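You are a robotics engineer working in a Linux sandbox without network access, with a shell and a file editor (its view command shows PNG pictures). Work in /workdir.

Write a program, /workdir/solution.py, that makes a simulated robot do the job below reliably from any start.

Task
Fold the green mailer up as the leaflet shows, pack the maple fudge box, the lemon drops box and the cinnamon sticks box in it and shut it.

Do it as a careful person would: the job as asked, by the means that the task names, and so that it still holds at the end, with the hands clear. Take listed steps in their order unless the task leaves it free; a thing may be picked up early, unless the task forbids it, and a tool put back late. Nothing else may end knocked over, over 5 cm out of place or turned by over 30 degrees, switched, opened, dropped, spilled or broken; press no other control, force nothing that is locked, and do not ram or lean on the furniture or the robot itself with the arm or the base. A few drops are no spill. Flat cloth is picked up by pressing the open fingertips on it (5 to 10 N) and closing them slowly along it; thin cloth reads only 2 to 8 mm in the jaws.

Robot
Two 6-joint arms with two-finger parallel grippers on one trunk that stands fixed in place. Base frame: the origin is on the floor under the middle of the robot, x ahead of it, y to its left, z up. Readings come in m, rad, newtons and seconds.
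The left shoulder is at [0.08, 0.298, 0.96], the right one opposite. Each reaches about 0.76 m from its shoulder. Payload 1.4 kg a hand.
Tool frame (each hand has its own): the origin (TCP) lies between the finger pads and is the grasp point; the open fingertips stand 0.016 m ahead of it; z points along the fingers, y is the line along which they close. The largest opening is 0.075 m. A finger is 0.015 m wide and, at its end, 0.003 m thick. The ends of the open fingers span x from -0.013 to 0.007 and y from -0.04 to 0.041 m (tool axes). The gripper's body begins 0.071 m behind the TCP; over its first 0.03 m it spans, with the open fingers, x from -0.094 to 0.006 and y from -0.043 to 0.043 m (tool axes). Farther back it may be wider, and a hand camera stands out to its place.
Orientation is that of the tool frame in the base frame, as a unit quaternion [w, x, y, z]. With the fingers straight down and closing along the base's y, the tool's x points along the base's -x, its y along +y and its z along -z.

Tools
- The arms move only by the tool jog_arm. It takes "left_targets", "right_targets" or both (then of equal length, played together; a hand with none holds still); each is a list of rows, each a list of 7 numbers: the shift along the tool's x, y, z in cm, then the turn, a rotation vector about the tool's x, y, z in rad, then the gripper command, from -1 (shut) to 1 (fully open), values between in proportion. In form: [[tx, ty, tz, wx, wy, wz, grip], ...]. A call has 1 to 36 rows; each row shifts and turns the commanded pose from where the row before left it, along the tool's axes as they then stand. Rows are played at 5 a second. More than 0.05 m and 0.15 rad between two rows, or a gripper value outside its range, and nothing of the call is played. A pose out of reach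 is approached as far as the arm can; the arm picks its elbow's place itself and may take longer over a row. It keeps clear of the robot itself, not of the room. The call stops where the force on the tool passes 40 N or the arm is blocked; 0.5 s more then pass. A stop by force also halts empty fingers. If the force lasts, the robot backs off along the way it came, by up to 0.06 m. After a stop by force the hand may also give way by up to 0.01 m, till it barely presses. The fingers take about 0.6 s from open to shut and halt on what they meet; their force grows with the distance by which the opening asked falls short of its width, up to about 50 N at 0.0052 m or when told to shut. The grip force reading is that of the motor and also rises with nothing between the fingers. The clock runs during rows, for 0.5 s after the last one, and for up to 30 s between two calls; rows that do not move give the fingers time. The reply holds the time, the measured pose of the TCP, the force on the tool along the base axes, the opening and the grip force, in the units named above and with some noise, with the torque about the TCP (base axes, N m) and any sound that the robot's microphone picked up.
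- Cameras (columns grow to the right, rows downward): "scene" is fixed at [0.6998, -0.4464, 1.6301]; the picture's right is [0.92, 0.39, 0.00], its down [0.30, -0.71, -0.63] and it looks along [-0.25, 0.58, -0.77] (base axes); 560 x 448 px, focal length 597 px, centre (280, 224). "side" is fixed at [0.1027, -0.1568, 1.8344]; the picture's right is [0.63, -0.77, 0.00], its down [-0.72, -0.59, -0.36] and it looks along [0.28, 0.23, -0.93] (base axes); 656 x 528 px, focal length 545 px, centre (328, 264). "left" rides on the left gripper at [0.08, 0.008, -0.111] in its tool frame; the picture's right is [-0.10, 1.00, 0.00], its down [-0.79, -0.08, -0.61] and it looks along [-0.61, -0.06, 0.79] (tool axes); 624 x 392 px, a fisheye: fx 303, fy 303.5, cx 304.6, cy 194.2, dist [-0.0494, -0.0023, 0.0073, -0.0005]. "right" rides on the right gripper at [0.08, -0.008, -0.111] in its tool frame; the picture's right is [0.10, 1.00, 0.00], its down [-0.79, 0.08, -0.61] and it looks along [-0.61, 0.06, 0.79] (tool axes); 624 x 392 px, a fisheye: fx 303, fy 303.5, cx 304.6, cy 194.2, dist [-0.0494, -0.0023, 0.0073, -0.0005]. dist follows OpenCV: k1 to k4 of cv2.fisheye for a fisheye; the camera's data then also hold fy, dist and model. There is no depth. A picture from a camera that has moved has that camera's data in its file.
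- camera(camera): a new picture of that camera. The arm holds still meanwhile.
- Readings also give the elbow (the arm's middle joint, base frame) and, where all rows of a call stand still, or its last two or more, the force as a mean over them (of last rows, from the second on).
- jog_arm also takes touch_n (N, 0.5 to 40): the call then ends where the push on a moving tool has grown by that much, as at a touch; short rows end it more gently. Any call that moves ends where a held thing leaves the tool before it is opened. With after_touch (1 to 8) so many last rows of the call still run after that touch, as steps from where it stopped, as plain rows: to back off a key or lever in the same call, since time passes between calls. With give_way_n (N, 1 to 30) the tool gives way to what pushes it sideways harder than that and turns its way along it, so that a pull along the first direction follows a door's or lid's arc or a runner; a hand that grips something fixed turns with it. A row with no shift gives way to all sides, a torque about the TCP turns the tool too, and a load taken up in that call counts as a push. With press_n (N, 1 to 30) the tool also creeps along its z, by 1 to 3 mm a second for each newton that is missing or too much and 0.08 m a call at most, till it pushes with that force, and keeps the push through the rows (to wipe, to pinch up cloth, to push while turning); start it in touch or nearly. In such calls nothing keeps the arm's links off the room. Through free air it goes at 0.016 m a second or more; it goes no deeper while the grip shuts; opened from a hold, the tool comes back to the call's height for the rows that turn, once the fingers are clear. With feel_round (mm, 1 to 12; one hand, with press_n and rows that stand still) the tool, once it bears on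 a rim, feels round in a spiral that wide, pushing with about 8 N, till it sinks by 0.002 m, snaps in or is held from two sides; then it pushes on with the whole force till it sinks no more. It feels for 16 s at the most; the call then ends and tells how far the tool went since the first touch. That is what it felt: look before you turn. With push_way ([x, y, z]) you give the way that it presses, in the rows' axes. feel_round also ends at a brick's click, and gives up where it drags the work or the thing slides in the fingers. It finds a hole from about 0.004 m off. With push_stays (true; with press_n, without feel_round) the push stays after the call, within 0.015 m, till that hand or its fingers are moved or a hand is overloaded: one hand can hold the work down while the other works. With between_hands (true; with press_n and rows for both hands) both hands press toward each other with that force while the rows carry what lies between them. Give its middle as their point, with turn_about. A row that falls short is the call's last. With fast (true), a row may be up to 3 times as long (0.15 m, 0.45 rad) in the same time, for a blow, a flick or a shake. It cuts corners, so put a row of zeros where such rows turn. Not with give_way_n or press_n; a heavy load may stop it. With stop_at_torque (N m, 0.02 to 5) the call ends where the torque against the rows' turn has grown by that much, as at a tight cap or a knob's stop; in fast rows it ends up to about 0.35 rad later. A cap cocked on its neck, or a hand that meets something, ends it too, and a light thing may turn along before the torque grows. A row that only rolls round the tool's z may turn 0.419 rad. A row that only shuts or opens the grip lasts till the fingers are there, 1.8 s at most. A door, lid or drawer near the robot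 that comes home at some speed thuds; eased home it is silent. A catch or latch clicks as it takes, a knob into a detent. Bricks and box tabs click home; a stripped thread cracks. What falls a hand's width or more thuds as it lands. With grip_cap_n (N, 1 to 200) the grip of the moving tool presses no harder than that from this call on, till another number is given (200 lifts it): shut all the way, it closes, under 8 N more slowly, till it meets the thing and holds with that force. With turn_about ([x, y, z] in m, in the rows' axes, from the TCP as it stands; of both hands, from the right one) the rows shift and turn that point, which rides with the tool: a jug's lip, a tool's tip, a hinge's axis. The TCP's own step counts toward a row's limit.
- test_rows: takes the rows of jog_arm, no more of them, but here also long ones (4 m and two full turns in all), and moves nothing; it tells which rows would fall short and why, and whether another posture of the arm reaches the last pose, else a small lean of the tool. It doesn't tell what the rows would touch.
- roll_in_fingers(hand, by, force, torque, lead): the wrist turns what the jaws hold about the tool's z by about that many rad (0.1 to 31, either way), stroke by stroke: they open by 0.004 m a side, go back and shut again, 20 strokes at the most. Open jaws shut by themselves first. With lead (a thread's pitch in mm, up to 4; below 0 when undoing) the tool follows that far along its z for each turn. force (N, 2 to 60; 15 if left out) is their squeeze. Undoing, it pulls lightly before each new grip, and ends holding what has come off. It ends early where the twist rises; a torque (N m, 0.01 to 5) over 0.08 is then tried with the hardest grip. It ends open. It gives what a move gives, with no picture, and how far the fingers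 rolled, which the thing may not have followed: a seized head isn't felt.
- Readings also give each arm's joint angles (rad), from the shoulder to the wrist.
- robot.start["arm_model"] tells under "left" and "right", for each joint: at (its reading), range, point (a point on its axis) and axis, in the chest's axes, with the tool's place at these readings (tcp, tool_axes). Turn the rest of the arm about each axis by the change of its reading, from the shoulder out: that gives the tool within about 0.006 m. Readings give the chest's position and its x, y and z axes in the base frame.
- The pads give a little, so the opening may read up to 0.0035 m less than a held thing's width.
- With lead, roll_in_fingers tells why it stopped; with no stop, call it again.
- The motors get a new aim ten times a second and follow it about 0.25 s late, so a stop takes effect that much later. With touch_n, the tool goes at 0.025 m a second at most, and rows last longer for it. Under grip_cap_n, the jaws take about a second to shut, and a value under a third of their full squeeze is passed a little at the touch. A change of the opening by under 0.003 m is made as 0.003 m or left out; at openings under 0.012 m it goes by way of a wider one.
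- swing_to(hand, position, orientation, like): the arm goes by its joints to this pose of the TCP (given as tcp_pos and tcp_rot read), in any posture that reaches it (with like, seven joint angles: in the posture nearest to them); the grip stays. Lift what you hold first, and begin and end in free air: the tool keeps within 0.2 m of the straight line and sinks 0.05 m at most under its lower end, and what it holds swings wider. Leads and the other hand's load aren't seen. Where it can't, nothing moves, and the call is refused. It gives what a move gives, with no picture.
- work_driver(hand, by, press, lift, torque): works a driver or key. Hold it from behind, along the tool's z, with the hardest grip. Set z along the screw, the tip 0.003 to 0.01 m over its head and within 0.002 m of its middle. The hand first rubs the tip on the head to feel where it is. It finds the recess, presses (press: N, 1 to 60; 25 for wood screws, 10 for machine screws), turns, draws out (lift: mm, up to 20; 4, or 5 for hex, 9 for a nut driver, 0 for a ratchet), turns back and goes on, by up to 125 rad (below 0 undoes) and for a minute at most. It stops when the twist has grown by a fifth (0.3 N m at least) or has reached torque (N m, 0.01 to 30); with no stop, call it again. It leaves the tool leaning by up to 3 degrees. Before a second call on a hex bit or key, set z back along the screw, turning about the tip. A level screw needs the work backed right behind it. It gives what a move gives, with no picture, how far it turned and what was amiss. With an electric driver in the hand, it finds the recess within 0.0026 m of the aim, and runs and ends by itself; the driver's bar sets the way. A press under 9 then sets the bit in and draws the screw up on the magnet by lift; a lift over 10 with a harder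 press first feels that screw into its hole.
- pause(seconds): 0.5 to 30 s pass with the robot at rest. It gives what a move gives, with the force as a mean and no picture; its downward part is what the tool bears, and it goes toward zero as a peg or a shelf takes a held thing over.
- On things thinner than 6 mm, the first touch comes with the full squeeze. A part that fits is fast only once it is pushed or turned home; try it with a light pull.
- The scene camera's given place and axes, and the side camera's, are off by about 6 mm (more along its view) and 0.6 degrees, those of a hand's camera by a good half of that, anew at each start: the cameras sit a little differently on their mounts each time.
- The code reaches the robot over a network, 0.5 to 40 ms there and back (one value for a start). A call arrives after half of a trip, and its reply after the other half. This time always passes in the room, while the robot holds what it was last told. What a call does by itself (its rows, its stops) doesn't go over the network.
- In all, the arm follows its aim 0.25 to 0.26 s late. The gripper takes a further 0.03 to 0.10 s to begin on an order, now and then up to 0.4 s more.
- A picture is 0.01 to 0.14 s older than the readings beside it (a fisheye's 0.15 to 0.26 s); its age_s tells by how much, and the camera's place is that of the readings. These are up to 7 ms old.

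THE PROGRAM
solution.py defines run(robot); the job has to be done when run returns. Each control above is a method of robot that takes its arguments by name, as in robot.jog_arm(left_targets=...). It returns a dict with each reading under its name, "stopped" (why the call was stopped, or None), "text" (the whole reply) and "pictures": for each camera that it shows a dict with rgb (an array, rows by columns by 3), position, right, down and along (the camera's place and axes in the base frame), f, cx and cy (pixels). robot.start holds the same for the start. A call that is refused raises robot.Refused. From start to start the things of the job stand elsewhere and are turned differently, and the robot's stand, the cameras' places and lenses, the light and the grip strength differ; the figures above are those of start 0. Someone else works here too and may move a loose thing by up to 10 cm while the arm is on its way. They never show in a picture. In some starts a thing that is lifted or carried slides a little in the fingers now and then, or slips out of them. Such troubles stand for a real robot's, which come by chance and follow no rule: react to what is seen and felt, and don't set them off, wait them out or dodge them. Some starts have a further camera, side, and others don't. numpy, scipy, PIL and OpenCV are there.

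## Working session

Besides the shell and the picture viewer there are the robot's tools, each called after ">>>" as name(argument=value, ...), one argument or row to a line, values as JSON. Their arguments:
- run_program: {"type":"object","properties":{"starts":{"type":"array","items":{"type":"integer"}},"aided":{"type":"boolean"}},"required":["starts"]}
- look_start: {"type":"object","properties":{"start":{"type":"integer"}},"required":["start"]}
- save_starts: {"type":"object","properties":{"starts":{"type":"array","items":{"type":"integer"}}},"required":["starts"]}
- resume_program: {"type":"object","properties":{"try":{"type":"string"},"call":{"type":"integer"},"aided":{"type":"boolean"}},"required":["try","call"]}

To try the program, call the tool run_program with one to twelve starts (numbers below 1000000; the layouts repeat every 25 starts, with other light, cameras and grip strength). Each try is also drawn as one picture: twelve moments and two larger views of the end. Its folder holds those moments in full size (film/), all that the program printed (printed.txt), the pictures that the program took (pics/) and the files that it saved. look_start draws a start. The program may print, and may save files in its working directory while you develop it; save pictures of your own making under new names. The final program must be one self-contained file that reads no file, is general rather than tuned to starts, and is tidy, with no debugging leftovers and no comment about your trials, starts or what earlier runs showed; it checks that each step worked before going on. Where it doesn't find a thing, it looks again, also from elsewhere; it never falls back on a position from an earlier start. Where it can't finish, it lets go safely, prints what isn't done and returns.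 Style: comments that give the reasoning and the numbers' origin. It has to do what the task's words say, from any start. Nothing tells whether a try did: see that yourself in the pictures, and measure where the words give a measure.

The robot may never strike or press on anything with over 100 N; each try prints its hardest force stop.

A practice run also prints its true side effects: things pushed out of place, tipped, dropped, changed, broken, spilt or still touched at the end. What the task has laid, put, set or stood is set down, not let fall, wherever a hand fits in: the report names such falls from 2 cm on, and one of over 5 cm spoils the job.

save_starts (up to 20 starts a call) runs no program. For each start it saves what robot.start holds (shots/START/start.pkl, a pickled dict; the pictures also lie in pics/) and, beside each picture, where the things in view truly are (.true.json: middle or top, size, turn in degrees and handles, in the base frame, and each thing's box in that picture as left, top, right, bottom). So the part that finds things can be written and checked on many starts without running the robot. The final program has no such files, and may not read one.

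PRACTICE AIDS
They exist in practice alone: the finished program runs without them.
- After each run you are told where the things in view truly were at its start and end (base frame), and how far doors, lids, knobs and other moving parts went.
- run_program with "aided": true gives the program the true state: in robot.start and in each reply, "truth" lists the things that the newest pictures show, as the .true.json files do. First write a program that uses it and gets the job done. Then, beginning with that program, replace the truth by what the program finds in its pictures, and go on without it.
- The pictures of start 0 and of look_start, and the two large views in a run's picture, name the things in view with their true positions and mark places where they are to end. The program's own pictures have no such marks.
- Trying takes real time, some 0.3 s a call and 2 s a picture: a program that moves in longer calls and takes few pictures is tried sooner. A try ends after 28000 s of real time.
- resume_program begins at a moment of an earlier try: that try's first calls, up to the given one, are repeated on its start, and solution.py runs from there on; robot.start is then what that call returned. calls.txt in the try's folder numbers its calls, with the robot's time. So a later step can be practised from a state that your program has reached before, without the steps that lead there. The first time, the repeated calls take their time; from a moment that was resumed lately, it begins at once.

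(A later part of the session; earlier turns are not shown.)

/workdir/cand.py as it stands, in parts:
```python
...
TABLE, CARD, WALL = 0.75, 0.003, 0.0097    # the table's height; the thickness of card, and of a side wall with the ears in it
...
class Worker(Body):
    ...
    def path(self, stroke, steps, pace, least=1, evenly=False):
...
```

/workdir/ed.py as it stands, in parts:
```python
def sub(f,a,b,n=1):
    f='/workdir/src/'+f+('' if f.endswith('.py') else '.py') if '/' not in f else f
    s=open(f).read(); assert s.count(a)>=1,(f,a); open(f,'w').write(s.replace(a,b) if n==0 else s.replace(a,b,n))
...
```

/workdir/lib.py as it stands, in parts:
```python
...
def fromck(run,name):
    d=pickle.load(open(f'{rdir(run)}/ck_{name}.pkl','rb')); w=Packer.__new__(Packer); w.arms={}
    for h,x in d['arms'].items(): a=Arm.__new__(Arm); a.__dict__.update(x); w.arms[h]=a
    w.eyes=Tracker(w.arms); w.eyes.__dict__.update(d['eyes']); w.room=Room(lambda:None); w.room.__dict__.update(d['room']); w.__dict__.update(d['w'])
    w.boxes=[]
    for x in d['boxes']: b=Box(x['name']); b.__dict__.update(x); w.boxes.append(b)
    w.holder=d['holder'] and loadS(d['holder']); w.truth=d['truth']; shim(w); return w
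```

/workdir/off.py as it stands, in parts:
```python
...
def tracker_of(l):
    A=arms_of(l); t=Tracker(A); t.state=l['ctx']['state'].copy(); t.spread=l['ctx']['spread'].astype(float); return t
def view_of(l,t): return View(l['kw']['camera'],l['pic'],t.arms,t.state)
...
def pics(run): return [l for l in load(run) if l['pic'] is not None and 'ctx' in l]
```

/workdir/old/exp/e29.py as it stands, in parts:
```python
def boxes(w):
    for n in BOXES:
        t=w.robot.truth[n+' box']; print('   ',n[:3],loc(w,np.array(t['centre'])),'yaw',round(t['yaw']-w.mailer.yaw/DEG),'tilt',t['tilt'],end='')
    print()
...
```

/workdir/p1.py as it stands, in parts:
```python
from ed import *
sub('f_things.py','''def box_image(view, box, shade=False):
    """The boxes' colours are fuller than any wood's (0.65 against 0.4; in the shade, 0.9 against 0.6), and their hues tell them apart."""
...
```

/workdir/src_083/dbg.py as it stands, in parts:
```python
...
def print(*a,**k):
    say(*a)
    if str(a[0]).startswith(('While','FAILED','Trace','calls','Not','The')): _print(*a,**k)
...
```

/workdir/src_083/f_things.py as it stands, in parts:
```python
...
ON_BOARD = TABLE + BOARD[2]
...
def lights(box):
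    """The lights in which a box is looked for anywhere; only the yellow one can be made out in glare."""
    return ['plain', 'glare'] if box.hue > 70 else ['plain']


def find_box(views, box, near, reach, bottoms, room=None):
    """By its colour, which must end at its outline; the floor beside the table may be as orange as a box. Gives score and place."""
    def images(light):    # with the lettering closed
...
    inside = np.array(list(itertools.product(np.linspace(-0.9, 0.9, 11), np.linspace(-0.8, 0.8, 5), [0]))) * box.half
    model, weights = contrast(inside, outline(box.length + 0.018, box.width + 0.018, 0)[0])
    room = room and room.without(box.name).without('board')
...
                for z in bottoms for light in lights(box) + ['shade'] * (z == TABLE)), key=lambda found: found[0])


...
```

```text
truly, at the start (base frame, m): green mailer middle [0.345, 0.248, 0.751], turned -46.0 degrees; maple fudge box middle [0.581, -0.098, 0.774], turned -45.0 degrees; green mailer inside top [0.347, 0.251, 0.753], turned -46.0 degrees; lemon drops box middle [0.643, -0.035, 0.774], turned -45.0 degrees; cinnamon sticks box middle [0.706, 0.027, 0.774], turned -45.0 degrees; green mailer front wall middle [0.279, 0.184, 0.751], turned to 0.0 degrees (shut 90.0, open 0.0); green mailer right outer wall middle [0.435, 0.155, 0.751], turned to -0.0 degrees (shut 90.0, open 0.0); green mailer right front ear middle [0.36, 0.102, 0.751], turned to -0.0 degrees (shut 90.0, open 0.0); green mailer back wall middle [0.411, 0.312, 0.751], turned to -0.0 degrees (shut 90.0, open 0.0); green mailer left front ear middle [0.199, 0.267, 0.751], turned to -0.0 degrees (shut 90.0, open 0.0); green mailer left outer wall middle [0.255, 0.34, 0.751], turned to -0.0 degrees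 (shut 90.0, open 0.0); green mailer right wall top middle [0.462, 0.127, 0.751], turned to 0.0 degrees (shut 90.0, open 0.0); green mailer right back ear middle [0.49, 0.228, 0.751], turned to 0.0 degrees (shut 90.0, open 0.0); green mailer left back ear middle [0.329, 0.393, 0.751], turned to 0.0 degrees (shut 90.0, open 0.0); green mailer left wall top middle [0.227, 0.368, 0.751], turned to 0.0 degrees (shut 90.0, open 0.0); green mailer right inner wall middle [0.488, 0.1, 0.751], turned to 0.0 degrees (shut 90.0, open 0.0)
truly, at the end (base frame, m): green mailer middle [0.349, 0.247, 0.751], turned -61.0 degrees; maple fudge box middle [0.347, 0.245, 0.761], turned 119.0 degrees; green mailer inside top [0.352, 0.249, 0.753], turned -61.0 degrees; lemon drops box middle [0.643, -0.035, 0.774], turned -45.0 degrees; cinnamon sticks box middle [0.706, 0.027, 0.774], turned -45.0 degrees; green mailer left lid wing middle [0.372, 0.384, 0.869], turned to 1.0 degrees (shut 90.0, open 0.0); green mailer left wall top middle [0.305, 0.326, 0.823], turned to 80.6 degrees (shut 90.0, open 0.0); green mailer tuck flap middle [0.466, 0.312, 0.941], turned to 0.0 degrees (shut 90.0, open 0.0); green mailer left outer wall middle [0.303, 0.329, 0.787], turned to 89.7 degrees (shut 90.0, open 0.0); green mailer left inner wall middle [0.307, 0.322, 0.789], turned to 98.8 degrees (shut 90.0, open 0.0); green mailer left back ear middle [0.333, 0.341, 0.786], turned to 89.5 degrees (shut 90.0, open 0.0); green mailer lid middle [0.425, 0.289, 0.869], turned to -32.1 degrees (shut 90.0, open 0.0); green mailer back wall middle [0.399, 0.275, 0.787], turned to 89.1 degrees (shut 90.0, open 0.0); green mailer front wall middle [0.299, 0.219, 0.787], turned to 89.3 degrees (shut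 90.0, open 0.0); green mailer right lid wing middle [0.478, 0.195, 0.868], turned to -2.7 degrees (shut 90.0, open 0.0); green mailer right wall top middle [0.392, 0.168, 0.823], turned to 83.2 degrees (shut 90.0, open 0.0)
truly, parts that move: green mailer front wall turns from 90 (shut) to 0 (open) degrees: 0 at the start, 0 to 156.3 on the way, 89.3 at the end; green mailer right outer wall turns from 90 (shut) to 0 (open) degrees: -0 at the start, -3.3 to 90.4 on the way, 89.6 at the end; green mailer right front ear turns from 90 (shut) to 0 (open) degrees: -0 at the start, -55.1 to 154.1 on the way, 89.5 at the end; green mailer back wall turns from 90 (shut) to 0 (open) degrees: -0 at the start, -0.2 to 107.1 on the way, 89.1 at the end; green mailer left front ear turns from 90 (shut) to 0 (open) degrees: -0 at the start, -55.1 to 145.3 on the way, 89.5 at the end; green mailer left outer wall turns from 90 (shut) to 0 (open) degrees: -0 at the start, -2.7 to 90.4 on the way, 89.7 at the end; green mailer right wall top turns from 90 (shut) to 0 (open) degrees: 0 at the start, -5.7 to 98.2 on the way, 83.2 at the end; green mailer right back ear turns from 90 (shut) to 0 (open) degrees: 0 at the start, -69.1 to 156.7 on the way, 89.5 at the end
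Stopped, since can't multiply sequence by non-int of type 'numpy.bool'. Not done: packing the boxes, shutting the lid.

start 163: the program ran to its end; ended at 1331 s after 956 calls; force stops 1, the hardest at 41 N; side effects: none; picture: runs/083_start163/film.png
truly, at the start (base frame, m): green mailer middle [0.28, 0.19, 0.751], turned -17.0 degrees; maple fudge box middle [0.475, -0.133, 0.774], turned -45.0 degrees; green mailer inside top [0.281, 0.194, 0.753], turned -17.0 degrees; lemon drops box middle [0.537, -0.071, 0.774], turned -45.0 degrees; cinnamon sticks box middle [0.6, -0.008, 0.774], turned -45.0 degrees; green mailer front wall middle [0.253, 0.103, 0.751], turned to 0.0 degrees (shut 90.0, open 0.0); green mailer right outer wall middle [0.403, 0.153, 0.751], turned to -0.0 degrees (shut 90.0, open 0.0); green mailer back wall middle [0.307, 0.279, 0.751], turned to -0.0 degrees (shut 90.0, open 0.0); green mailer right front ear middle [0.364, 0.07, 0.751], turned to -0.0 degrees (shut 90.0, open 0.0); green mailer left outer wall middle [0.157, 0.228, 0.751], turned to -0.0 degrees (shut 90.0, open 0.0); green mailer left front ear middle [0.143, 0.137, 0.751], turned to -0.0 degrees (shut 90.0, open 0.0); green mailer right back ear middle [0.416, 0.244, 0.751], turned to 0.0 degrees (shut 90.0, open 0.0); green mailer right wall top middle [0.441, 0.142, 0.751], turned to 0.0 degrees (shut 90.0, open 0.0); green mailer left back ear middle [0.196, 0.311, 0.751], turned to 0.0 degrees (shut 90.0, open 0.0); green mailer right inner wall middle [0.477, 0.131, 0.751], turned to 0.0 degrees (shut 90.0, open 0.0); green mailer lid middle [0.333, 0.365, 0.751], turned to -0.0 degrees (shut 90.0, open 0.0)
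truly, at the end (base frame, m): green mailer middle [0.334, 0.094, 0.751], turned -1.0 degrees; maple fudge box middle [0.335, 0.092, 0.761], turned 179.0 degrees; green mailer inside top [0.335, 0.098, 0.753], turned -1.0 degrees; lemon drops box middle [0.537, -0.071, 0.774], turned -45.0 degrees; cinnamon sticks box middle [0.6, -0.008, 0.774], turned -45.0 degrees; green mailer tuck flap middle [0.337, 0.23, 0.94], turned to -0.0 degrees (shut 90.0, open 0.0); green mailer left lid wing middle [0.228, 0.183, 0.868], turned to 1.0 degrees (shut 90.0, open 0.0); green mailer lid middle [0.336, 0.182, 0.868], turned to -33.1 degrees (shut 90.0, open 0.0)
truly, parts that move: green mailer front wall turns from 90 (shut) to 0 (open) degrees: 0 at the start, 0 to 158 on the way, 89.6 at the end; green mailer right outer wall turns from 90 (shut) to 0 (open) degrees: -0 at the start, -2.3 to 90.4 on the way, 89.7 at the end; green mailer back wall turns from 90 (shut) to 0 (open) degrees: -0 at the start, -0.2 to 103.4 on the way, 89.2 at the end; green mailer right front ear turns from 90 (shut) to 0 (open) degrees: -0 at the start, -63.3 to 157.1 on the way, 89.5 at the end; green mailer left outer wall turns from 90 (shut) to 0 (open) degrees: -0 at the start, -4.6 to 90.4 on the way, 89.7 at the end; green mailer left front ear turns from 90 (shut) to 0 (open) degrees: -0 at the start, -63.3 to 147.3 on the way, 89.5 at the end; green mailer right back ear turns from 90 (shut) to 0 (open) degrees: 0 at the start, -59.2 to 149.8 on the way, 89.5 at the end; green mailer right wall top turns from 90 (shut) to 0 (open) degrees: 0 at the start, -5.7 to 98.2 on the way, 79.6 at the end
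While folding the front: the edge has slipped out of the pinch.
While moving the mailer: the mailer is not where it was.
Stopped, since can't multiply sequence by non-int of type 'numpy.bool'. Not done: packing the boxes, shutting the lid.

start 164: the program ran to its end; ended at 1122 s after 815 calls; force stops 0; side effects: none; picture: runs/083_start164/film.png
truly, at the start (base frame, m): green mailer middle [0.319, 0.226, 0.751], turned -78.0 degrees; maple fudge box middle [0.546, -0.133, 0.774], turned -45.0 degrees; green mailer inside top [0.323, 0.227, 0.753], turned -78.0 degrees; lemon drops box middle [0.608, -0.071, 0.774], turned -45.0 degrees; cinnamon sticks box middle [0.67, -0.009, 0.774], turned -45.0 degrees; green mailer back wall middle [0.409, 0.245, 0.751], turned to -0.0 degrees (shut 90.0, open 0.0); green mailer front wall middle [0.229, 0.207, 0.751], turned to 0.0 degrees (shut 90.0, open 0.0); green mailer right outer wall middle [0.346, 0.1, 0.751], turned to -0.0 degrees (shut 90.0, open 0.0); green mailer right inner wall middle [0.362, 0.024, 0.751], turned to 0.0 degrees (shut 90.0, open 0.0); green mailer right back ear middle [0.432, 0.132, 0.751], turned to 0.0 degrees (shut 90.0, open 0.0); green mailer right front ear middle [0.255, 0.094, 0.751], turned to -0.0 degrees (shut 90.0, open 0.0); green mailer right wall top middle [0.354, 0.062, 0.751], turned to 0.0 degrees (shut 90.0, open 0.0); green mailer left outer wall middle [0.292, 0.352, 0.751], turned to -0.0 degrees (shut 90.0, open 0.0); green mailer left back ear middle [0.383, 0.358, 0.751], turned to 0.0 degrees (shut 90.0, open 0.0); green mailer left front ear middle [0.206, 0.32, 0.751], turned to -0.0 degrees (shut 90.0, open 0.0); green mailer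 lid middle [0.497, 0.264, 0.751], turned to -0.0 degrees (shut 90.0, open 0.0)
truly, at the end (base frame, m): green mailer middle [0.337, 0.114, 0.751], turned -28.0 degrees; maple fudge box middle [0.335, 0.114, 0.761], turned -28.0 degrees; green mailer inside top [0.338, 0.117, 0.753], turned -28.0 degrees; lemon drops box middle [0.608, -0.071, 0.774], turned -45.0 degrees; cinnamon sticks box middle [0.67, -0.009, 0.774], turned -45.0 degrees; green mailer left lid wing middle [0.282, 0.242, 0.868], turned to 1.0 degrees (shut 90.0, open 0.0); green mailer tuck flap middle [0.4, 0.234, 0.94], turned to -0.1 degrees (shut 90.0, open 0.0); green mailer lid middle [0.378, 0.192, 0.868], turned to -33.1 degrees (shut 90.0, open 0.0); green mailer left wall top middle [0.257, 0.156, 0.823], turned to 80.2 degrees (shut 90.0, open 0.0)
truly, parts that move: green mailer back wall turns from 90 (shut) to 0 (open) degrees: -0 at the start, -0.9 to 98.6 on the way, 89.3 at the end; green mailer front wall turns from 90 (shut) to 0 (open) degrees: 0 at the start, 0 to 161.2 on the way, 90 at the end; green mailer right outer wall turns from 90 (shut) to 0 (open) degrees: -0 at the start, -3.2 to 90.4 on the way, 89.7 at the end; green mailer right inner wall turns from 90 (shut) to 0 (open) degrees: 0 at the start, 0 to 111.1 on the way, 99.7 at the end; green mailer right back ear turns from 90 (shut) to 0 (open) degrees: 0 at the start, -74.3 to 159.5 on the way, 89.5 at the end; green mailer right front ear turns from 90 (shut) to 0 (open) degrees: -0 at the start, -73.1 to 154 on the way, 89.5 at the end; green mailer right wall top turns from 90 (shut) to 0 (open) degrees: 0 at the start, -5.7 to 98.1 on the way, 79.7 at the end; green mailer left outer wall turns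 from 90 (shut) to 0 (open) degrees: -0 at the start, -5.2 to 90.4 on the way, 89.7 at the end
Stopped, since can't multiply sequence by non-int of type 'numpy.bool'. Not done: packing the boxes, shutting the lid.

start 165: the program ran to its end; ended at 1138 s after 816 calls; force stops 0; side effects: none; picture: runs/083_start165/film.png
truly, at the start (base frame, m): green mailer middle [0.322, 0.206, 0.751], turned -7.0 degrees; maple fudge box middle [0.511, -0.098, 0.774], turned -45.0 degrees; green mailer inside top [0.323, 0.21, 0.753], turned -7.0 degrees; lemon drops box middle [0.573, -0.035, 0.774], turned -45.0 degrees; cinnamon sticks box middle [0.635, 0.027, 0.774], turned -45.0 degrees; green mailer back wall middle [0.334, 0.297, 0.751], turned to -0.0 degrees (shut 90.0, open 0.0); green mailer front wall middle [0.311, 0.115, 0.751], turned to 0.0 degrees (shut 90.0, open 0.0); green mailer left back ear middle [0.22, 0.311, 0.751], turned to 0.0 degrees (shut 90.0, open 0.0); green mailer left outer wall middle [0.195, 0.223, 0.751], turned to -0.0 degrees (shut 90.0, open 0.0); green mailer right back ear middle [0.448, 0.281, 0.751], turned to 0.0 degrees (shut 90.0, open 0.0); green mailer right outer wall middle [0.45, 0.189, 0.751], turned to -0.0 degrees (shut 90.0, open 0.0); green mailer lid middle [0.346, 0.387, 0.751], turned to -0.0 degrees (shut 90.0, open 0.0); green mailer left front ear middle [0.197, 0.131, 0.751], turned to -0.0 degrees (shut 90.0, open 0.0); green mailer left wall top middle [0.156, 0.228, 0.751], turned to 0.0 degrees (shut 90.0, open 0.0); green mailer right front ear middle [0.425, 0.101, 0.751], turned to -0.0 degrees (shut 90.0, open 0.0); green mailer right wall top middle [0.489, 0.184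, 0.751], turned to 0.0 degrees (shut 90.0, open 0.0)
truly, at the end (base frame, m): green mailer middle [0.348, 0.068, 0.751], turned 4.0 degrees; maple fudge box middle [0.351, 0.068, 0.761], turned -176.0 degrees; green mailer inside top [0.347, 0.072, 0.753], turned 4.0 degrees; lemon drops box middle [0.573, -0.035, 0.774], turned -45.0 degrees; cinnamon sticks box middle [0.635, 0.027, 0.774], turned -45.0 degrees; green mailer tuck flap middle [0.338, 0.204, 0.94], turned to -0.0 degrees (shut 90.0, open 0.0); green mailer left lid wing middle [0.233, 0.148, 0.868], turned to 1.0 degrees (shut 90.0, open 0.0); green mailer lid middle [0.341, 0.156, 0.868], turned to -33.0 degrees (shut 90.0, open 0.0)
truly, parts that move: green mailer back wall turns from 90 (shut) to 0 (open) degrees: -0 at the start, -0.8 to 91.7 on the way, 89.2 at the end; green mailer front wall turns from 90 (shut) to 0 (open) degrees: 0 at the start, 0 to 160.4 on the way, 89.7 at the end; green mailer left back ear turns from 90 (shut) to 0 (open) degrees: 0 at the start, -75.5 to 142.3 on the way, 89.5 at the end; green mailer left outer wall turns from 90 (shut) to 0 (open) degrees: -0 at the start, -3.5 to 90.4 on the way, 89.7 at the end; green mailer right back ear turns from 90 (shut) to 0 (open) degrees: 0 at the start, -75.5 to 152.3 on the way, 89.5 at the end; green mailer right outer wall turns from 90 (shut) to 0 (open) degrees: -0 at the start, -3 to 90.4 on the way, 89.7 at the end; green mailer lid turns from 90 (shut) to 0 (open) degrees: -0 at the start, -66.8 to 40.4 on the way, -33 at the end; green mailer left front ear turns from 90 (shut) to 0 (open) degrees: -0 at the start, -70.5 to 147.6 on the way, 89.5 at the end
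Stopped, since can't multiply sequence by non-int of type 'numpy.bool'. Not done: packing the boxes, shutting the lid.

start 166: the program ran to its end; ended at 1103 s after 820 calls; force stops 0; side effects: none; picture: runs/083_start166/film.png
truly, at the start (base frame, m): green mailer middle [0.317, 0.299, 0.751], turned -65.0 degrees; maple fudge box middle [0.546, -0.062, 0.774], turned -45.0 degrees; green mailer inside top [0.32, 0.3, 0.753], turned -65.0 degrees; lemon drops box middle [0.608, 0.0, 0.774], turned -45.0 degrees; cinnamon sticks box middle [0.67, 0.062, 0.774], turned -45.0 degrees; green mailer front wall middle [0.234, 0.26, 0.751], turned to 0.0 degrees (shut 90.0, open 0.0); green mailer right front ear middle [0.284, 0.156, 0.751], turned to -0.0 degrees (shut 90.0, open 0.0); green mailer right outer wall middle [0.371, 0.182, 0.751], turned to -0.0 degrees (shut 90.0, open 0.0); green mailer back wall middle [0.4, 0.338, 0.751], turned to -0.0 degrees (shut 90.0, open 0.0); green mailer right wall top middle [0.388, 0.147, 0.751], turned to 0.0 degrees (shut 90.0, open 0.0); green mailer left front ear middle [0.186, 0.364, 0.751], turned to -0.0 degrees (shut 90.0, open 0.0); green mailer right back ear middle [0.448, 0.233, 0.751], turned to 0.0 degrees (shut 90.0, open 0.0); green mailer left outer wall middle [0.262, 0.415, 0.751], turned to -0.0 degrees (shut 90.0, open 0.0); green mailer right inner wall middle [0.404, 0.112, 0.751], turned to 0.0 degrees (shut 90.0, open 0.0); green mailer left back ear middle [0.35, 0.441, 0.751], turned to 0.0 degrees (shut 90.0, open 0.0); green mailer left wall top middle [0.246, 0.451, 0.751], turned to 0.0 degrees (shut 90.0, open 0.0)
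truly, at the end (base frame, m): green mailer middle [0.311, 0.213, 0.751], turned -53.0 degrees; maple fudge box middle [0.311, 0.209, 0.761], turned 126.0 degrees; green mailer inside top [0.314, 0.215, 0.753], turned -53.0 degrees; lemon drops box middle [0.608, 0.0, 0.774], turned -45.0 degrees; cinnamon sticks box middle [0.67, 0.062, 0.774], turned -45.0 degrees; green mailer left lid wing middle [0.316, 0.352, 0.868], turned to 1.0 degrees (shut 90.0, open 0.0); green mailer tuck flap middle [0.42, 0.295, 0.94], turned to -0.0 degrees (shut 90.0, open 0.0); green mailer left wall top middle [0.256, 0.285, 0.823], turned to 80.8 degrees (shut 90.0, open 0.0); green mailer lid middle [0.381, 0.265, 0.868], turned to -33.1 degrees (shut 90.0, open 0.0); green mailer left back ear middle [0.282, 0.304, 0.786], turned to 89.5 degrees (shut 90.0, open 0.0); green mailer left outer wall middle [0.254, 0.287, 0.787], turned to 89.7 degrees (shut 90.0, open 0.0); green mailer left inner wall middle [0.259, 0.282, 0.789], turned to 98.6 degrees (shut 90.0, open 0.0); green mailer back wall middle [0.356, 0.247, 0.787], turned to 89.1 degrees (shut 90.0, open 0.0); green mailer front wall middle [0.265, 0.179, 0.787], turned to 90.1 degrees (shut 90.0, open 0.0); green mailer right lid wing middle [0.447, 0.179, 0.867], turned to -3.1 degrees (shut 90.0, open 0.0)
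truly, parts that move: green mailer front wall turns from 90 (shut) to 0 (open) degrees: 0 at the start, 0 to 160 on the way, 90.1 at the end; green mailer right front ear turns from 90 (shut) to 0 (open) degrees: -0 at the start, -69.5 to 155.8 on the way, 89.5 at the end; green mailer right outer wall turns from 90 (shut) to 0 (open) degrees: -0 at the start, -4.1 to 90.4 on the way, 89.7 at the end; green mailer back wall turns from 90 (shut) to 0 (open) degrees: -0 at the start, -0.2 to 110.2 on the way, 89.1 at the end; green mailer right wall top turns from 90 (shut) to 0 (open) degrees: 0 at the start, -5.8 to 98.2 on the way, 82 at the end; green mailer left front ear turns from 90 (shut) to 0 (open) degrees: -0 at the start, -69.5 to 146 on the way, 89.5 at the end; green mailer right back ear turns from 90 (shut) to 0 (open) degrees: 0 at the start, -75 to 153 on the way, 89.5 at the end; green mailer left outer wall turns from 90 (shut) to 0 (open) degrees: -0 at the start, -3.8 to 90.4 on the way, 89.7 at the end
Stopped, since can't multiply sequence by non-int of type 'numpy.bool'. Not done: packing the boxes, shutting the lid.

start 167: the program ran to its end; ended at 1225 s after 900 calls; force stops 1, the hardest at 42 N; side effects: none; picture: runs/083_start167/film.png
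truly, at the start (base frame, m): green mailer middle [0.339, 0.254, 0.751], turned -68.0 degrees; maple fudge box middle [0.581, -0.098, 0.774], turned -45.0 degrees; green mailer inside top [0.343, 0.256, 0.753], turned -68.0 degrees; lemon drops box middle [0.643, -0.035, 0.774], turned -45.0 degrees; cinnamon sticks box middle [0.706, 0.027, 0.774], turned -45.0 degrees; green mailer front wall middle [0.255, 0.219, 0.751], turned to 0.0 degrees (shut 90.0, open 0.0); green mailer back wall middle [0.425, 0.289, 0.751], turned to -0.0 degrees (shut 90.0, open 0.0); green mailer left outer wall middle [0.29, 0.373, 0.751], turned to -0.0 degrees (shut 90.0, open 0.0); green mailer right outer wall middle [0.389, 0.135, 0.751], turned to -0.0 degrees (shut 90.0, open 0.0); green mailer left front ear middle [0.212, 0.326, 0.751], turned to -0.0 degrees (shut 90.0, open 0.0); green mailer right front ear middle [0.3, 0.113, 0.751], turned to -0.0 degrees (shut 90.0, open 0.0); green mailer left back ear middle [0.379, 0.395, 0.751], turned to 0.0 degrees (shut 90.0, open 0.0); green mailer right back ear middle [0.467, 0.182, 0.751], turned to 0.0 degrees (shut 90.0, open 0.0); green mailer left wall top middle [0.275, 0.409, 0.751], turned to 0.0 degrees (shut 90.0, open 0.0); green mailer right wall top middle [0.403, 0.099, 0.751], turned to 0.0 degrees (shut 90.0, open 0.0); green mailer lid middle [0.508, 0.324, 0.751], turned to -0.0 degrees (shut 90.0, open 0.0)
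truly, at the end (base frame, m): green mailer middle [0.335, 0.213, 0.751], turned -58.0 degrees; maple fudge box middle [0.338, 0.204, 0.761], turned 122.0 degrees; green mailer inside top [0.339, 0.215, 0.753], turned -58.0 degrees; lemon drops box middle [0.643, -0.035, 0.774], turned -45.0 degrees; cinnamon sticks box middle [0.706, 0.027, 0.774], turned -45.0 degrees; green mailer left lid wing middle [0.35, 0.351, 0.868], turned to 0.9 degrees (shut 90.0, open 0.0); green mailer left wall top middle [0.287, 0.289, 0.823], turned to 77.2 degrees (shut 90.0, open 0.0); green mailer tuck flap middle [0.449, 0.286, 0.941], turned to 0.0 degrees (shut 90.0, open 0.0); green mailer left back ear middle [0.314, 0.306, 0.786], turned to 89.5 degrees (shut 90.0, open 0.0); green mailer left outer wall middle [0.285, 0.292, 0.787], turned to 89.7 degrees (shut 90.0, open 0.0); green mailer left inner wall middle [0.289, 0.286, 0.789], turned to 102.1 degrees (shut 90.0, open 0.0); green mailer lid middle [0.409, 0.26, 0.868], turned to -32.5 degrees (shut 90.0, open 0.0); green mailer back wall middle [0.383, 0.244, 0.787], turned to 89.2 degrees (shut 90.0, open 0.0); green mailer front wall middle [0.288, 0.183, 0.787], turned to 89.9 degrees (shut 90.0, open 0.0); green mailer right lid wing middle [0.469, 0.17, 0.867], turned to -6.4 degrees (shut 90.0, open 0.0)
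truly, parts that move: green mailer front wall turns from 90 (shut) to 0 (open) degrees: 0 at the start, 0 to 159.7 on the way, 89.9 at the end; green mailer back wall turns from 90 (shut) to 0 (open) degrees: -0 at the start, -0.1 to 100.8 on the way, 89.2 at the end; green mailer left outer wall turns from 90 (shut) to 0 (open) degrees: -0 at the start, -2.1 to 90.4 on the way, 89.7 at the end; green mailer right outer wall turns from 90 (shut) to 0 (open) degrees: -0 at the start, -2.1 to 90.4 on the way, 89.7 at the end; green mailer left front ear turns from 90 (shut) to 0 (open) degrees: -0 at the start, -66.1 to 149.6 on the way, 89.5 at the end; green mailer right front ear turns from 90 (shut) to 0 (open) degrees: -0 at the start, -66.1 to 154.3 on the way, 89.5 at the end; green mailer left back ear turns from 90 (shut) to 0 (open) degrees: 0 at the start, -70.7 to 147.5 on the way, 89.5 at the end; green mailer right back ear turns from 90 (shut) to 0 (open) degrees: 0 at the start, -70.7 to 155.9 on the way, 89.5 at the end
While folding the back: the edge has slipped out of the pinch.
Stopped, since can't multiply sequence by non-int of type 'numpy.bool'. Not done: packing the boxes, shutting the lid.

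start 168: the program ran to its end; ended at 1213 s after 859 calls; force stops 0; side effects: none; picture: runs/083_start168/film.png
truly, at the start (base frame, m): green mailer middle [0.288, 0.154, 0.751], turned -52.0 degrees; maple fudge box middle [0.511, -0.168, 0.774], turned -45.0 degrees; green mailer inside top [0.291, 0.157, 0.753], turned -52.0 degrees; lemon drops box middle [0.573, -0.106, 0.774], turned -45.0 degrees; cinnamon sticks box middle [0.635, -0.044, 0.774], turned -45.0 degrees; green mailer right front ear middle [0.288, 0.008, 0.751], turned to -0.0 degrees (shut 90.0, open 0.0); green mailer front wall middle [0.216, 0.097, 0.751], turned to 0.0 degrees (shut 90.0, open 0.0); green mailer right inner wall middle [0.416, -0.007, 0.751], turned to 0.0 degrees (shut 90.0, open 0.0); green mailer right wall top middle [0.392, 0.023, 0.751], turned to 0.0 degrees (shut 90.0, open 0.0); green mailer right outer wall middle [0.368, 0.053, 0.751], turned to -0.0 degrees (shut 90.0, open 0.0); green mailer left front ear middle [0.145, 0.188, 0.751], turned to -0.0 degrees (shut 90.0, open 0.0); green mailer left outer wall middle [0.207, 0.255, 0.751], turned to -0.0 degrees (shut 90.0, open 0.0); green mailer back wall middle [0.36, 0.211, 0.751], turned to -0.0 degrees (shut 90.0, open 0.0); green mailer right back ear middle [0.43, 0.12, 0.751], turned to 0.0 degrees (shut 90.0, open 0.0); green mailer left wall top middle [0.183, 0.285, 0.751], turned to 0.0 degrees (shut 90.0, open 0.0); green mailer left back ear middle [0.287, 0.301, 0.751], turned to 0.0 degrees (shut 90.0, open 0.0)
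truly, at the end (base frame, m): green mailer middle [0.307, 0.149, 0.751], turned -51.0 degrees; maple fudge box middle [0.306, 0.148, 0.761], turned 129.0 degrees; green mailer inside top [0.31, 0.152, 0.753], turned -51.0 degrees; lemon drops box middle [0.573, -0.106, 0.774], turned -45.0 degrees; cinnamon sticks box middle [0.635, -0.044, 0.774], turned -45.0 degrees; green mailer left lid wing middle [0.307, 0.289, 0.867], turned to 1.0 degrees (shut 90.0, open 0.0); green mailer tuck flap middle [0.415, 0.237, 0.939], turned to 0.3 degrees (shut 90.0, open 0.0); green mailer left wall top middle [0.25, 0.219, 0.823], turned to 79.5 degrees (shut 90.0, open 0.0); green mailer lid middle [0.376, 0.205, 0.868], turned to -34.3 degrees (shut 90.0, open 0.0); green mailer left outer wall middle [0.248, 0.222, 0.787], turned to 89.7 degrees (shut 90.0, open 0.0); green mailer left inner wall middle [0.253, 0.216, 0.789], turned to 99.9 degrees (shut 90.0, open 0.0)
truly, parts that move: green mailer right front ear turns from 90 (shut) to 0 (open) degrees: -0 at the start, -68.8 to 152.9 on the way, 89.5 at the end; green mailer front wall turns from 90 (shut) to 0 (open) degrees: 0 at the start, 0 to 159.9 on the way, 89.8 at the end; green mailer right inner wall turns from 90 (shut) to 0 (open) degrees: 0 at the start, 0 to 111.5 on the way, 99.9 at the end; green mailer right wall top turns from 90 (shut) to 0 (open) degrees: 0 at the start, -5.7 to 98 on the way, 79.5 at the end; green mailer right outer wall turns from 90 (shut) to 0 (open) degrees: -0 at the start, -3.5 to 90.4 on the way, 89.7 at the end; green mailer left front ear turns from 90 (shut) to 0 (open) degrees: -0 at the start, -68.8 to 147.6 on the way, 89.5 at the end; green mailer left outer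 wall turns from 90 (shut) to 0 (open) degrees: -0 at the start, -2 to 90.4 on the way, 89.7 at the end; green mailer back wall turns from 90 (shut) to 0 (open) degrees: -0 at the start, -0.3 to 91.9 on the way, 89.3 at the end
While folding the front: the edge has slipped out of the pinch.
While folding the front: the edge has slipped out of the pinch.
Stopped, since can't multiply sequence by non-int of type 'numpy.bool'. Not done: packing the boxes, shutting the lid.

start 169: the program ran to its end; ended at 1231 s after 874 calls; force stops 1, the hardest at 40 N; side effects: none; picture: runs/083_start169/film.png
truly, at the start (base frame, m): green mailer middle [0.283, 0.173, 0.751], turned -41.0 degrees; maple fudge box middle [0.475, -0.133, 0.774], turned -45.0 degrees; green mailer inside top [0.285, 0.176, 0.753], turned -41.0 degrees; lemon drops box middle [0.537, -0.071, 0.774], turned -45.0 degrees; cinnamon sticks box middle [0.6, -0.009, 0.774], turned -45.0 degrees; green mailer front wall middle [0.222, 0.104, 0.751], turned to 0.0 degrees (shut 90.0, open 0.0); green mailer right outer wall middle [0.379, 0.087, 0.751], turned to -0.0 degrees (shut 90.0, open 0.0); green mailer back wall middle [0.344, 0.242, 0.751], turned to -0.0 degrees (shut 90.0, open 0.0); green mailer right front ear middle [0.309, 0.029, 0.751], turned to -0.0 degrees (shut 90.0, open 0.0); green mailer right back ear middle [0.429, 0.165, 0.751], turned to 0.0 degrees (shut 90.0, open 0.0); green mailer right wall top middle [0.408, 0.062, 0.751], turned to 0.0 degrees (shut 90.0, open 0.0); green mailer left outer wall middle [0.186, 0.258, 0.751], turned to -0.0 degrees (shut 90.0, open 0.0); green mailer left front ear middle [0.136, 0.181, 0.751], turned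 to -0.0 degrees (shut 90.0, open 0.0); green mailer right inner wall middle [0.437, 0.036, 0.751], turned to 0.0 degrees (shut 90.0, open 0.0); green mailer left back ear middle [0.256, 0.317, 0.751], turned to 0.0 degrees (shut 90.0, open 0.0); green mailer lid middle [0.403, 0.31, 0.751], turned to -0.0 degrees (shut 90.0, open 0.0)
truly, at the end (base frame, m): green mailer middle [0.336, 0.111, 0.751], turned -6.0 degrees; maple fudge box middle [0.336, 0.109, 0.761], turned 174.0 degrees; green mailer inside top [0.337, 0.115, 0.753], turned -6.0 degrees; lemon drops box middle [0.537, -0.071, 0.774], turned -45.0 degrees; cinnamon sticks box middle [0.6, -0.009, 0.774], turned -45.0 degrees; green mailer tuck flap middle [0.351, 0.246, 0.941], turned to 0.1 degrees (shut 90.0, open 0.0); green mailer left lid wing middle [0.238, 0.21, 0.868], turned to 1.0 degrees (shut 90.0, open 0.0); green mailer lid middle [0.346, 0.199, 0.868], turned to -32.6 degrees (shut 90.0, open 0.0); green mailer right lid wing middle [0.454, 0.187, 0.868], turned to -2.1 degrees (shut 90.0, open 0.0)
truly, parts that move: green mailer front wall turns from 90 (shut) to 0 (open) degrees: 0 at the start, 0 to 160 on the way, 89.9 at the end; green mailer right outer wall turns from 90 (shut) to 0 (open) degrees: -0 at the start, -3.6 to 90.4 on the way, 89.7 at the end; green mailer back wall turns from 90 (shut) to 0 (open) degrees: -0 at the start, -0.1 to 91.6 on the way, 89.2 at the end; green mailer right front ear turns from 90 (shut) to 0 (open) degrees: -0 at the start, -69.3 to 152.1 on the way, 89.5 at the end; green mailer right back ear turns from 90 (shut) to 0 (open) degrees: 0 at the start, -74.5 to 155 on the way, 89.5 at the end; green mailer right wall top turns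 from 90 (shut) to 0 (open) degrees: 0 at the start, -5.9 to 98.1 on the way, 80.7 at the end; green mailer left outer wall turns from 90 (shut) to 0 (open) degrees: -0 at the start, -4 to 90.4 on the way, 89.7 at the end; green mailer left front ear turns from 90 (shut) to 0 (open) degrees: -0 at the start, -69.3 to 147.2 on the way, 89.5 at the end
While folding the back: the edge has slipped out of the pinch.
Stopped, since can't multiply sequence by non-int of type 'numpy.bool'. Not done: packing the boxes, shutting the lid.
```

```bash
cd /workdir && cat > p3.py <<'E'
from ed import *
sub('f_things.py',"for z in bottoms for light in lights(box) + ['shade'] * (z == TABLE))","for z in bottoms for light in lights(box) + (['shade'] if z == TABLE else []))")
E
python p3.py; python mkf.py cand.py; cp cand.py solution.py; diff final_082.py solution.py; cat t101.py; cat off.py | head -40
python - <<'E'
import glob,os,collections,time
R=collections.defaultdict(list)
for d in glob.glob('/workdir/runs/0[5-8]*'):
    try:
        n=sum(1 for _ in open(d+'/calls.txt')); R[os.path.basename(d)[:3]].append((os.stat(d+'/film.png').st_ctime,n,os.path.basename(d)))
    except Exception as e: pass
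prev=None
for k in sorted(R):
    v=sorted(R[k]); print(k,len(v),time.strftime('%H:%M',time.gmtime(v[0][0])),v[0][1],time.strftime('%H:%M',time.gmtime(v[-1][0])),v[-1][1],v[-1][2])
E
```

```text
3016 lines
1382c1382
< def box_image(view, box, shade=False):
---
> def box_image(view, box, light='plain'):
1384,1385c1384,1392
<     full = (view.tint.real + view.tint.imag - (0.75 if shade else 0.54)) / 0.13
<     return np.minimum(full, 5 - np.abs(np.angle(view.tint) / DEG - box.hue) / 4).clip(-1, 1)
---
>     fullness, hue = view.tint.real + view.tint.imag, np.angle(view.tint) / DEG
>     if light == 'glare':    # yellow that is washed out keeps only its hue: 80 to 90 degrees, against the board's 50 to 70
>         return np.minimum((fullness - 0.1) / 0.08, 2.6 - np.abs(hue - 90) / 5).clip(-1, 1)
>     return np.minimum((fullness - (0.75 if light == 'shade' else 0.54)) / 0.13, 5 - np.abs(hue - box.hue) / 4).clip(-1, 1)
> 
> 
> def lights(box):
>     """The lights in which a box is looked for anywhere; only the yellow one can be made out in glare."""
>     return ['plain', 'glare'] if box.hue > 70 else ['plain']
1390,1391c1397,1398
<     def images(shade):    # with the lettering closed
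<         return [cv2.morphologyEx(box_image(view, box, shade), cv2.MORPH_CLOSE, np.ones((5, 5))) for view in views]
---
>     def images(light):    # with the lettering closed
>         return [cv2.morphologyEx(box_image(view, box, light), cv2.MORPH_CLOSE, np.ones((5, 5))) for view in views]
1395,1396c1402,1403
<     return max((search(views, images(shade), model + (z + 0.7 * BOX_HEIGHT) * Z, weights, near, reach, 0.006, np.arange(0, 180, 8) * DEG, room)
<                 for z in bottoms for shade in {False, z == TABLE}), key=lambda found: found[0])
---
>     return max((search(views, images(light), model + (z + 0.7 * BOX_HEIGHT) * Z, weights, near, reach, 0.006, np.arange(0, 180, 8) * DEG, room)
>                 for z in bottoms for light in lights(box) + (['shade'] if z == TABLE else [])), key=lambda found: found[0])
1416c1423
< def fit_box(view, box, place):
---
> def fit_box(view, box, place, light):
1418c1425
<     image, (rim, out) = box_image(view, box), face_outlines(box, (view.eye - np.r_[place[:2], box.bottom]) @ axes_of(place))
---
>     image, (rim, out) = box_image(view, box, light), face_outlines(box, (view.eye - np.r_[place[:2], box.bottom]) @ axes_of(place))
2254,2257c2261,2262
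<             _, near = max((find_box(views, box, mailer.place, 0.55, [ON_BOARD]) for box in self.boxes[1:]), key=lambda found: found[0])
<             _, board = find_board(views, near)
<             finds = [find_box(views, box, board, 0.16, [ON_BOARD]) for box in self.boxes]
<             if min(seen, *(score for score, _ in finds)) > 0.6:
---
>             clearest, near = max((find_box(views, box, mailer.place, 0.55, [ON_BOARD]) for box in self.boxes[1:]), key=lambda found: found[0])
>             if min(seen, clearest) > 0.6:
2260c2265,2266
<             raise Failed('the mailer, its leaflet or a box is not to be seen')
---
>             raise Failed('the mailer, its leaflet or the boxes are not to be seen')
>         _, board = find_board(views, near)
2263,2264d2268
<         for box, (_, place) in zip(self.boxes, finds):
<             self.put(box, place)
2267a2272,2293
>         self.find_boxes(views, board)
> 
>     def find_boxes(self, views, board):
>         """Unless each box on the board shows clearly from afar, a hand goes closer: above it, then ever more aslant, out of the glare."""
>         def find(box):    # a weak find counts only on the board, for the board's shadow on the table may be as orange as a box
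>             found = find_box(views, box, board, 0.16, [ON_BOARD])
>             return found if found[0] > 1 else max((find_box(views, box, third, 0.035, [ON_BOARD]) for third in thirds), key=lambda f: f[0])
>         far, length = len(views), axes_of(board)[:, np.argmax(BOARD)] * max(BOARD)
>         thirds = [board + share * length for share in (-0.3, 0, 0.3)]
>         for closer in ((0.3, 0.02), (0.36, 0.0), (0.33, -0.02), None):
>             finds = [find(box) for box in self.boxes]
>             if min(score for score, _ in finds) > 0.8 or not closer:
>                 break
>             distance, slant = closer
>             views = views + self.views([self.view_from(HANDS, np.r_[board[:2], ON_BOARD], [distance, distance + 0.05], 0.3, slant)])
>         for box, (score, place) in zip(self.boxes, finds):
>             if score < 0.4:    # this much will do to keep clear of it; it is looked for anew before it is packed
>                 raise Failed(f'the {box.name} box is not to be seen')
>             self.put(box, place)
>         if len(views) > far:
>             for hand in HANDS:
>                 self.park(hand)
2405c2431,2435
<         score, place = fit_box(views[0], box, place if score > 0.7 else box.place)
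---
>         seed = place if score > 0.7 else box.place
>         for light in lights(box):
>             score, place = fit_box(views[0], box, seed, light)
>             if score > 0.15:
>                 break
2643c2673
<         arm = self.arms[stroke.hand]
---
>         arm, earlier, self.clicks = self.arms[stroke.hand], self.clicks, 0
2664a2695,2696
>                 if latched == 2:    # tabs that sit do not click again, so earlier clicks count, but only for a wall that is in the jaws
>                     self.clicks += earlier
from off import *
import time
def rig(run,ck):
    w=fromck(run,ck); w.cameras=['left','right','scene','side']; w.stopped=None; w.missed=False
    def play(paths,**o):
        for h,p in paths.items():
            a=w.arms[h]; a.q_read=inverse(h,p[-1][0],p[-1][1])-a.error; a.lead=np.zeros(6); a.wanted=p[-1][:2]; a.opening=a.width=p[-1][2]
        return True
    w.play=play; return w
for run in sys.argv[1:]:
    for ck in ('A5','A9','B2','C','D2'):
        try: w=rig(run,ck)
        except Exception as e: print(run,ck,'none'); continue
        out=[]
        for main,aim in (('lid',0.2),('back',0.45),('front',0.05),('floor',0.2)):
            target=np.mean([w.mailer.on(n,*1000*PANELS[n].middle) for n in (main,main,'floor')],0); t=time.time()
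            h=w.view_from(w.free_hands(),target,[0.25,0.3],aim,0.01); t=time.time()-t
            if h:
                p,R=w.arms[h].pose(); r=[round(1000*hand_room(p[None],R[None],o,w.mailer)[0]) for o in (0.075,0.037,0)]
                w.travel(h,PARK[h],0.0)
            out.append(f'{h} {h and r} {t:.1f}s')
        print(run,ck,out,flush=True)
    w=rig(run,'C'); P=[l for l in pics(run) if l['ctx']['info'] and l['ctx']['info'].get('box')=='maple fudge'][:3]; t=tracker_of(P[0]); V={l['kw']['camera']:view_of(l,t) for l in P}
    hand=[v for k,v in V.items() if k in HANDS]
    w.views=lambda cams:[hand[0] if c in HANDS else V[c] for c in cams if c]
    for doubt in (False,True): Watcher.locate(w,w.boxes[0],doubt); print(w.boxes[0].place,w.boxes[0].bottom)
from lib import *
import sys
def arms_of(l):
    A={}
    for h,d in l['ctx']['arms'].items(): a=Arm.__new__(Arm); a.__dict__.update(d); A[h]=a
    return A
def tracker_of(l):
    A=arms_of(l); t=Tracker(A); t.state=l['ctx']['state'].copy(); t.spread=l['ctx']['spread'].astype(float); return t
def view_of(l,t): return View(l['kw']['camera'],l['pic'],t.arms,t.state)
def truth_of(l): return true_mailer({k:dict(v) for k,v in l['truth'].items()},l['fresh'])
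def pics(run): return [l for l in load(run) if l['pic'] is not None and 'ctx' in l]
050 1 05:14 543 05:14 543 050_start8
051 1 05:30 648 05:30 648 051_start8
052 1 05:43 720 05:43 720 052_start8
053 1 05:49 754 05:49 754 053_start8
054 1 06:06 815 06:06 815 054_start8
055 1 06:14 820 06:14 820 055_start8
056 1 06:19 853 06:19 853 056_start8
057 1 06:25 935 06:25 935 057_start8
058 1 07:28 631 07:28 631 058_start8
059 12 07:35 30 07:35 37 059_start6
060 5 07:59 641 08:13 412 060_start4
061 1 08:37 186 08:37 186 061_start23
062 1 08:38 186 08:38 186 062_start23
063 10 09:03 141 09:22 1032 063_start29
064 1 09:26 58 09:26 58 064_start28
065 1 09:27 55 09:27 55 065_start28
066 12 10:03 34 10:32 1235 066_start33
067 1 10:37 77 10:37 77 067_start28
068 1 10:49 203 10:49 203 068_start38
069 1 10:52 190 10:52 190 069_start43
070 12 11:17 37 11:51 1659 070_start44
071 12 12:50 167 13:19 1531 071_start68
072 1 13:43 168 13:43 168 072_start52
073 12 14:22 938 14:33 1355 073_start77
074 1 15:31 1904 15:31 1904 074_start79
075 1 15:45 827 15:45 827 075_start79
076 12 16:39 1049 17:04 1026 076_start83
077 12 18:32 1068 18:41 1331 077_start77
078 12 19:00 256 19:43 2010 078_start104
079 12 20:16 1073 20:31 1795 079_start102
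080 1 20:53 639 20:53 639 080_start102
081 12 21:19 739 22:17 854 081_start117
082 10 22:40 33 23:26 2133 082_start155
083 11 00:08 794 00:12 956 083_start163
```

```bash
cd /workdir && cat > t106.py <<'E'
from off import *
import types
G=find_box.__globals__; new=G['lights']
for run in sys.argv[1:]:
    try: P=[l for l in pics(run) if l['ctx']['info'] and l['ctx']['info'].get('box')]
    except Exception as e: print(run,e); continue
    groups=[]
    for l in P:
        i=l['ctx']['info']; key=str(i)
        if groups and groups[-1][0]==key and l['kw']['camera'] not in [x['kw']['camera'] for x in groups[-1][1]]: groups[-1][1].append(l)
        else: groups.append((key,[l]))
    if run==sys.argv[1]: print([g[0][:170] for g in groups[:2]])
    w=fromck(run,'C')
    for key,L in groups:
        i=L[0]['ctx']['info']
        if i['box']!='lemon drops': continue
        t=tracker_of(L[0]); V=[view_of(l,tracker_of(l)) for l in L]; b=w.boxes[1]
        place=np.array(i.get('place',b.place),float); bottom=np.float64(i.get('bottom',b.bottom)); out=[]
        for reach,bottoms in ((0.03,[bottom]),(0.15,[TABLE,ON_BOARD,bottom])):
            r=[]
            for f in (lambda b:['plain'],new):
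                G['lights']=f; r.append(find_box(V,b,place,reach,bottoms,w.room))
            out.append(f'{r[0][0]:.2f}->{r[1][0]:.2f} d={1000*np.linalg.norm((r[0][1]-r[1][1])[:2]):.0f}mm')
        print(run,len(V),round(float(bottom),3),out,flush=True)
E
export OMP_NUM_THREADS=1; timeout 50 python t106.py 79:102 79:124 79:127 79:132 79:139 > a.txt 2>&1 & timeout 50 python t106.py 79:140 79:141 79:143 79:145 79:148 > b.txt 2>&1; wait; cat a.txt b.txt; grep -n "def locate\|def aim_at\|def aimed\|def judged" -A7 x_run.py | cut -c1-170 | head -50
```

```text
[]
Traceback (most recent call last):
  File "/workdir/t106.py", line 13, in <module>
    w=fromck(run,'C')
  File "/workdir/lib.py", line 34, in fromck
    d=pickle.load(open(f'{rdir(run)}/ck_{name}.pkl','rb')); w=Packer.__new__(Packer); w.arms={}
                  ~~~~^^^^^^^^^^^^^^^^^^^^^^^^^^^^^^^^^^^
FileNotFoundError: [Errno 2] No such file or directory: '/workdir/runs/079_start102/ck_C.pkl'
["{'box': 'maple fudge'}", "{'box': 'lemon drops'}"]
79:140 3 0.766 ['2.37->2.37 d=0mm', '2.37->2.37 d=0mm']
79:140 3 0.766 ['0.10->0.10 d=0mm', '0.19->0.19 d=0mm']
79:141 3 0.766 ['1.51->1.89 d=2mm', '1.52->1.89 d=4mm']
79:141 3 0.766 ['0.21->0.41 d=55mm', '0.21->0.56 d=58mm']
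79:143 3 0.766 ['1.72->1.72 d=0mm', '1.80->1.80 d=0mm']
79:143 3 0.766 ['0.76->0.76 d=0mm', '1.34->1.34 d=0mm']
79:143 3 0.766 ['1.08->1.08 d=0mm', '1.31->1.31 d=0mm']
79:143 3 0.766 ['0.07->0.07 d=0mm', '0.35->0.35 d=0mm']
79:145 3 0.766 ['1.54->1.75 d=3mm', '1.54->1.75 d=3mm']
79:145 3 0.766 ['1.56->1.68 d=2mm', '1.56->1.68 d=2mm']
79:145 3 0.766 ['0.08->0.08 d=0mm', '0.19->0.20 d=74mm']
79:148 3 0.766 ['1.75->1.75 d=0mm', '1.75->1.75 d=0mm']
79:148 3 0.766 ['0.01->0.02 d=63mm', '0.18->0.18 d=0mm']
79:148 3 0.766 ['0.14->0.14 d=0mm', '0.18->0.18 d=0mm']
4:def judged(w,k,f,main):
5-    if w.robot.truth: say(f"   {w.robot.n} see{k} {f.found.sum()}/{len(f.found)}{'' if f.matches else ' NO'}{'' if all(map(f.sure_of,main)) else ' ??'}",[f'{n} {f.state
6-    else: say(f"   {w.robot.n} see{k} {f.found.sum()}/{len(f.found)}{'' if f.matches else ' NO'}{'' if all(map(f.sure_of,main)) else ' ??'}",[f'{n} {f.state[INDEX[n]]/D
7:def aimed(w,box,score,p):
8-    if not w.robot.truth: return
9-    b=true_box(w.robot.truth,box.name); say('     aim',round(score,2),((p-b.place)[:2]*1000).round(1),round(((p[2]-b.place[2])/DEG+90)%180-90,1))
10-Watcher.judged,Watcher.aimed=judged,aimed
11-_check,_inspect,_locate=Watcher.check,Watcher.inspect,Watcher.locate
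12-def check(w,views):
13-    h=views[0].name; rel=lambda:loc(w,w.arms[h].pose()[0]); b=rel(); ok=_check(w,views); say('   look',w.robot.n,h,len(views),'' if ok else 'NO MATCH',(rel()-b).round(
14-def inspect(w,hand,result):
--
16:def locate(w,box,*a):
17-    w.info=dict(box=box.name); _locate(w,box,*a); w.info=None
18-    if w.robot.truth: b=true_box(w.robot.truth,box.name); say('    ',w.robot.n,box.name,box.packed,'true',loc(w,np.r_[b.place[:2],b.bottom]),round((b.place[2]-w.mailer
19-Watcher.check,Watcher.inspect,Watcher.locate=check,inspect,locate
20-def main(w): whole(w)
```

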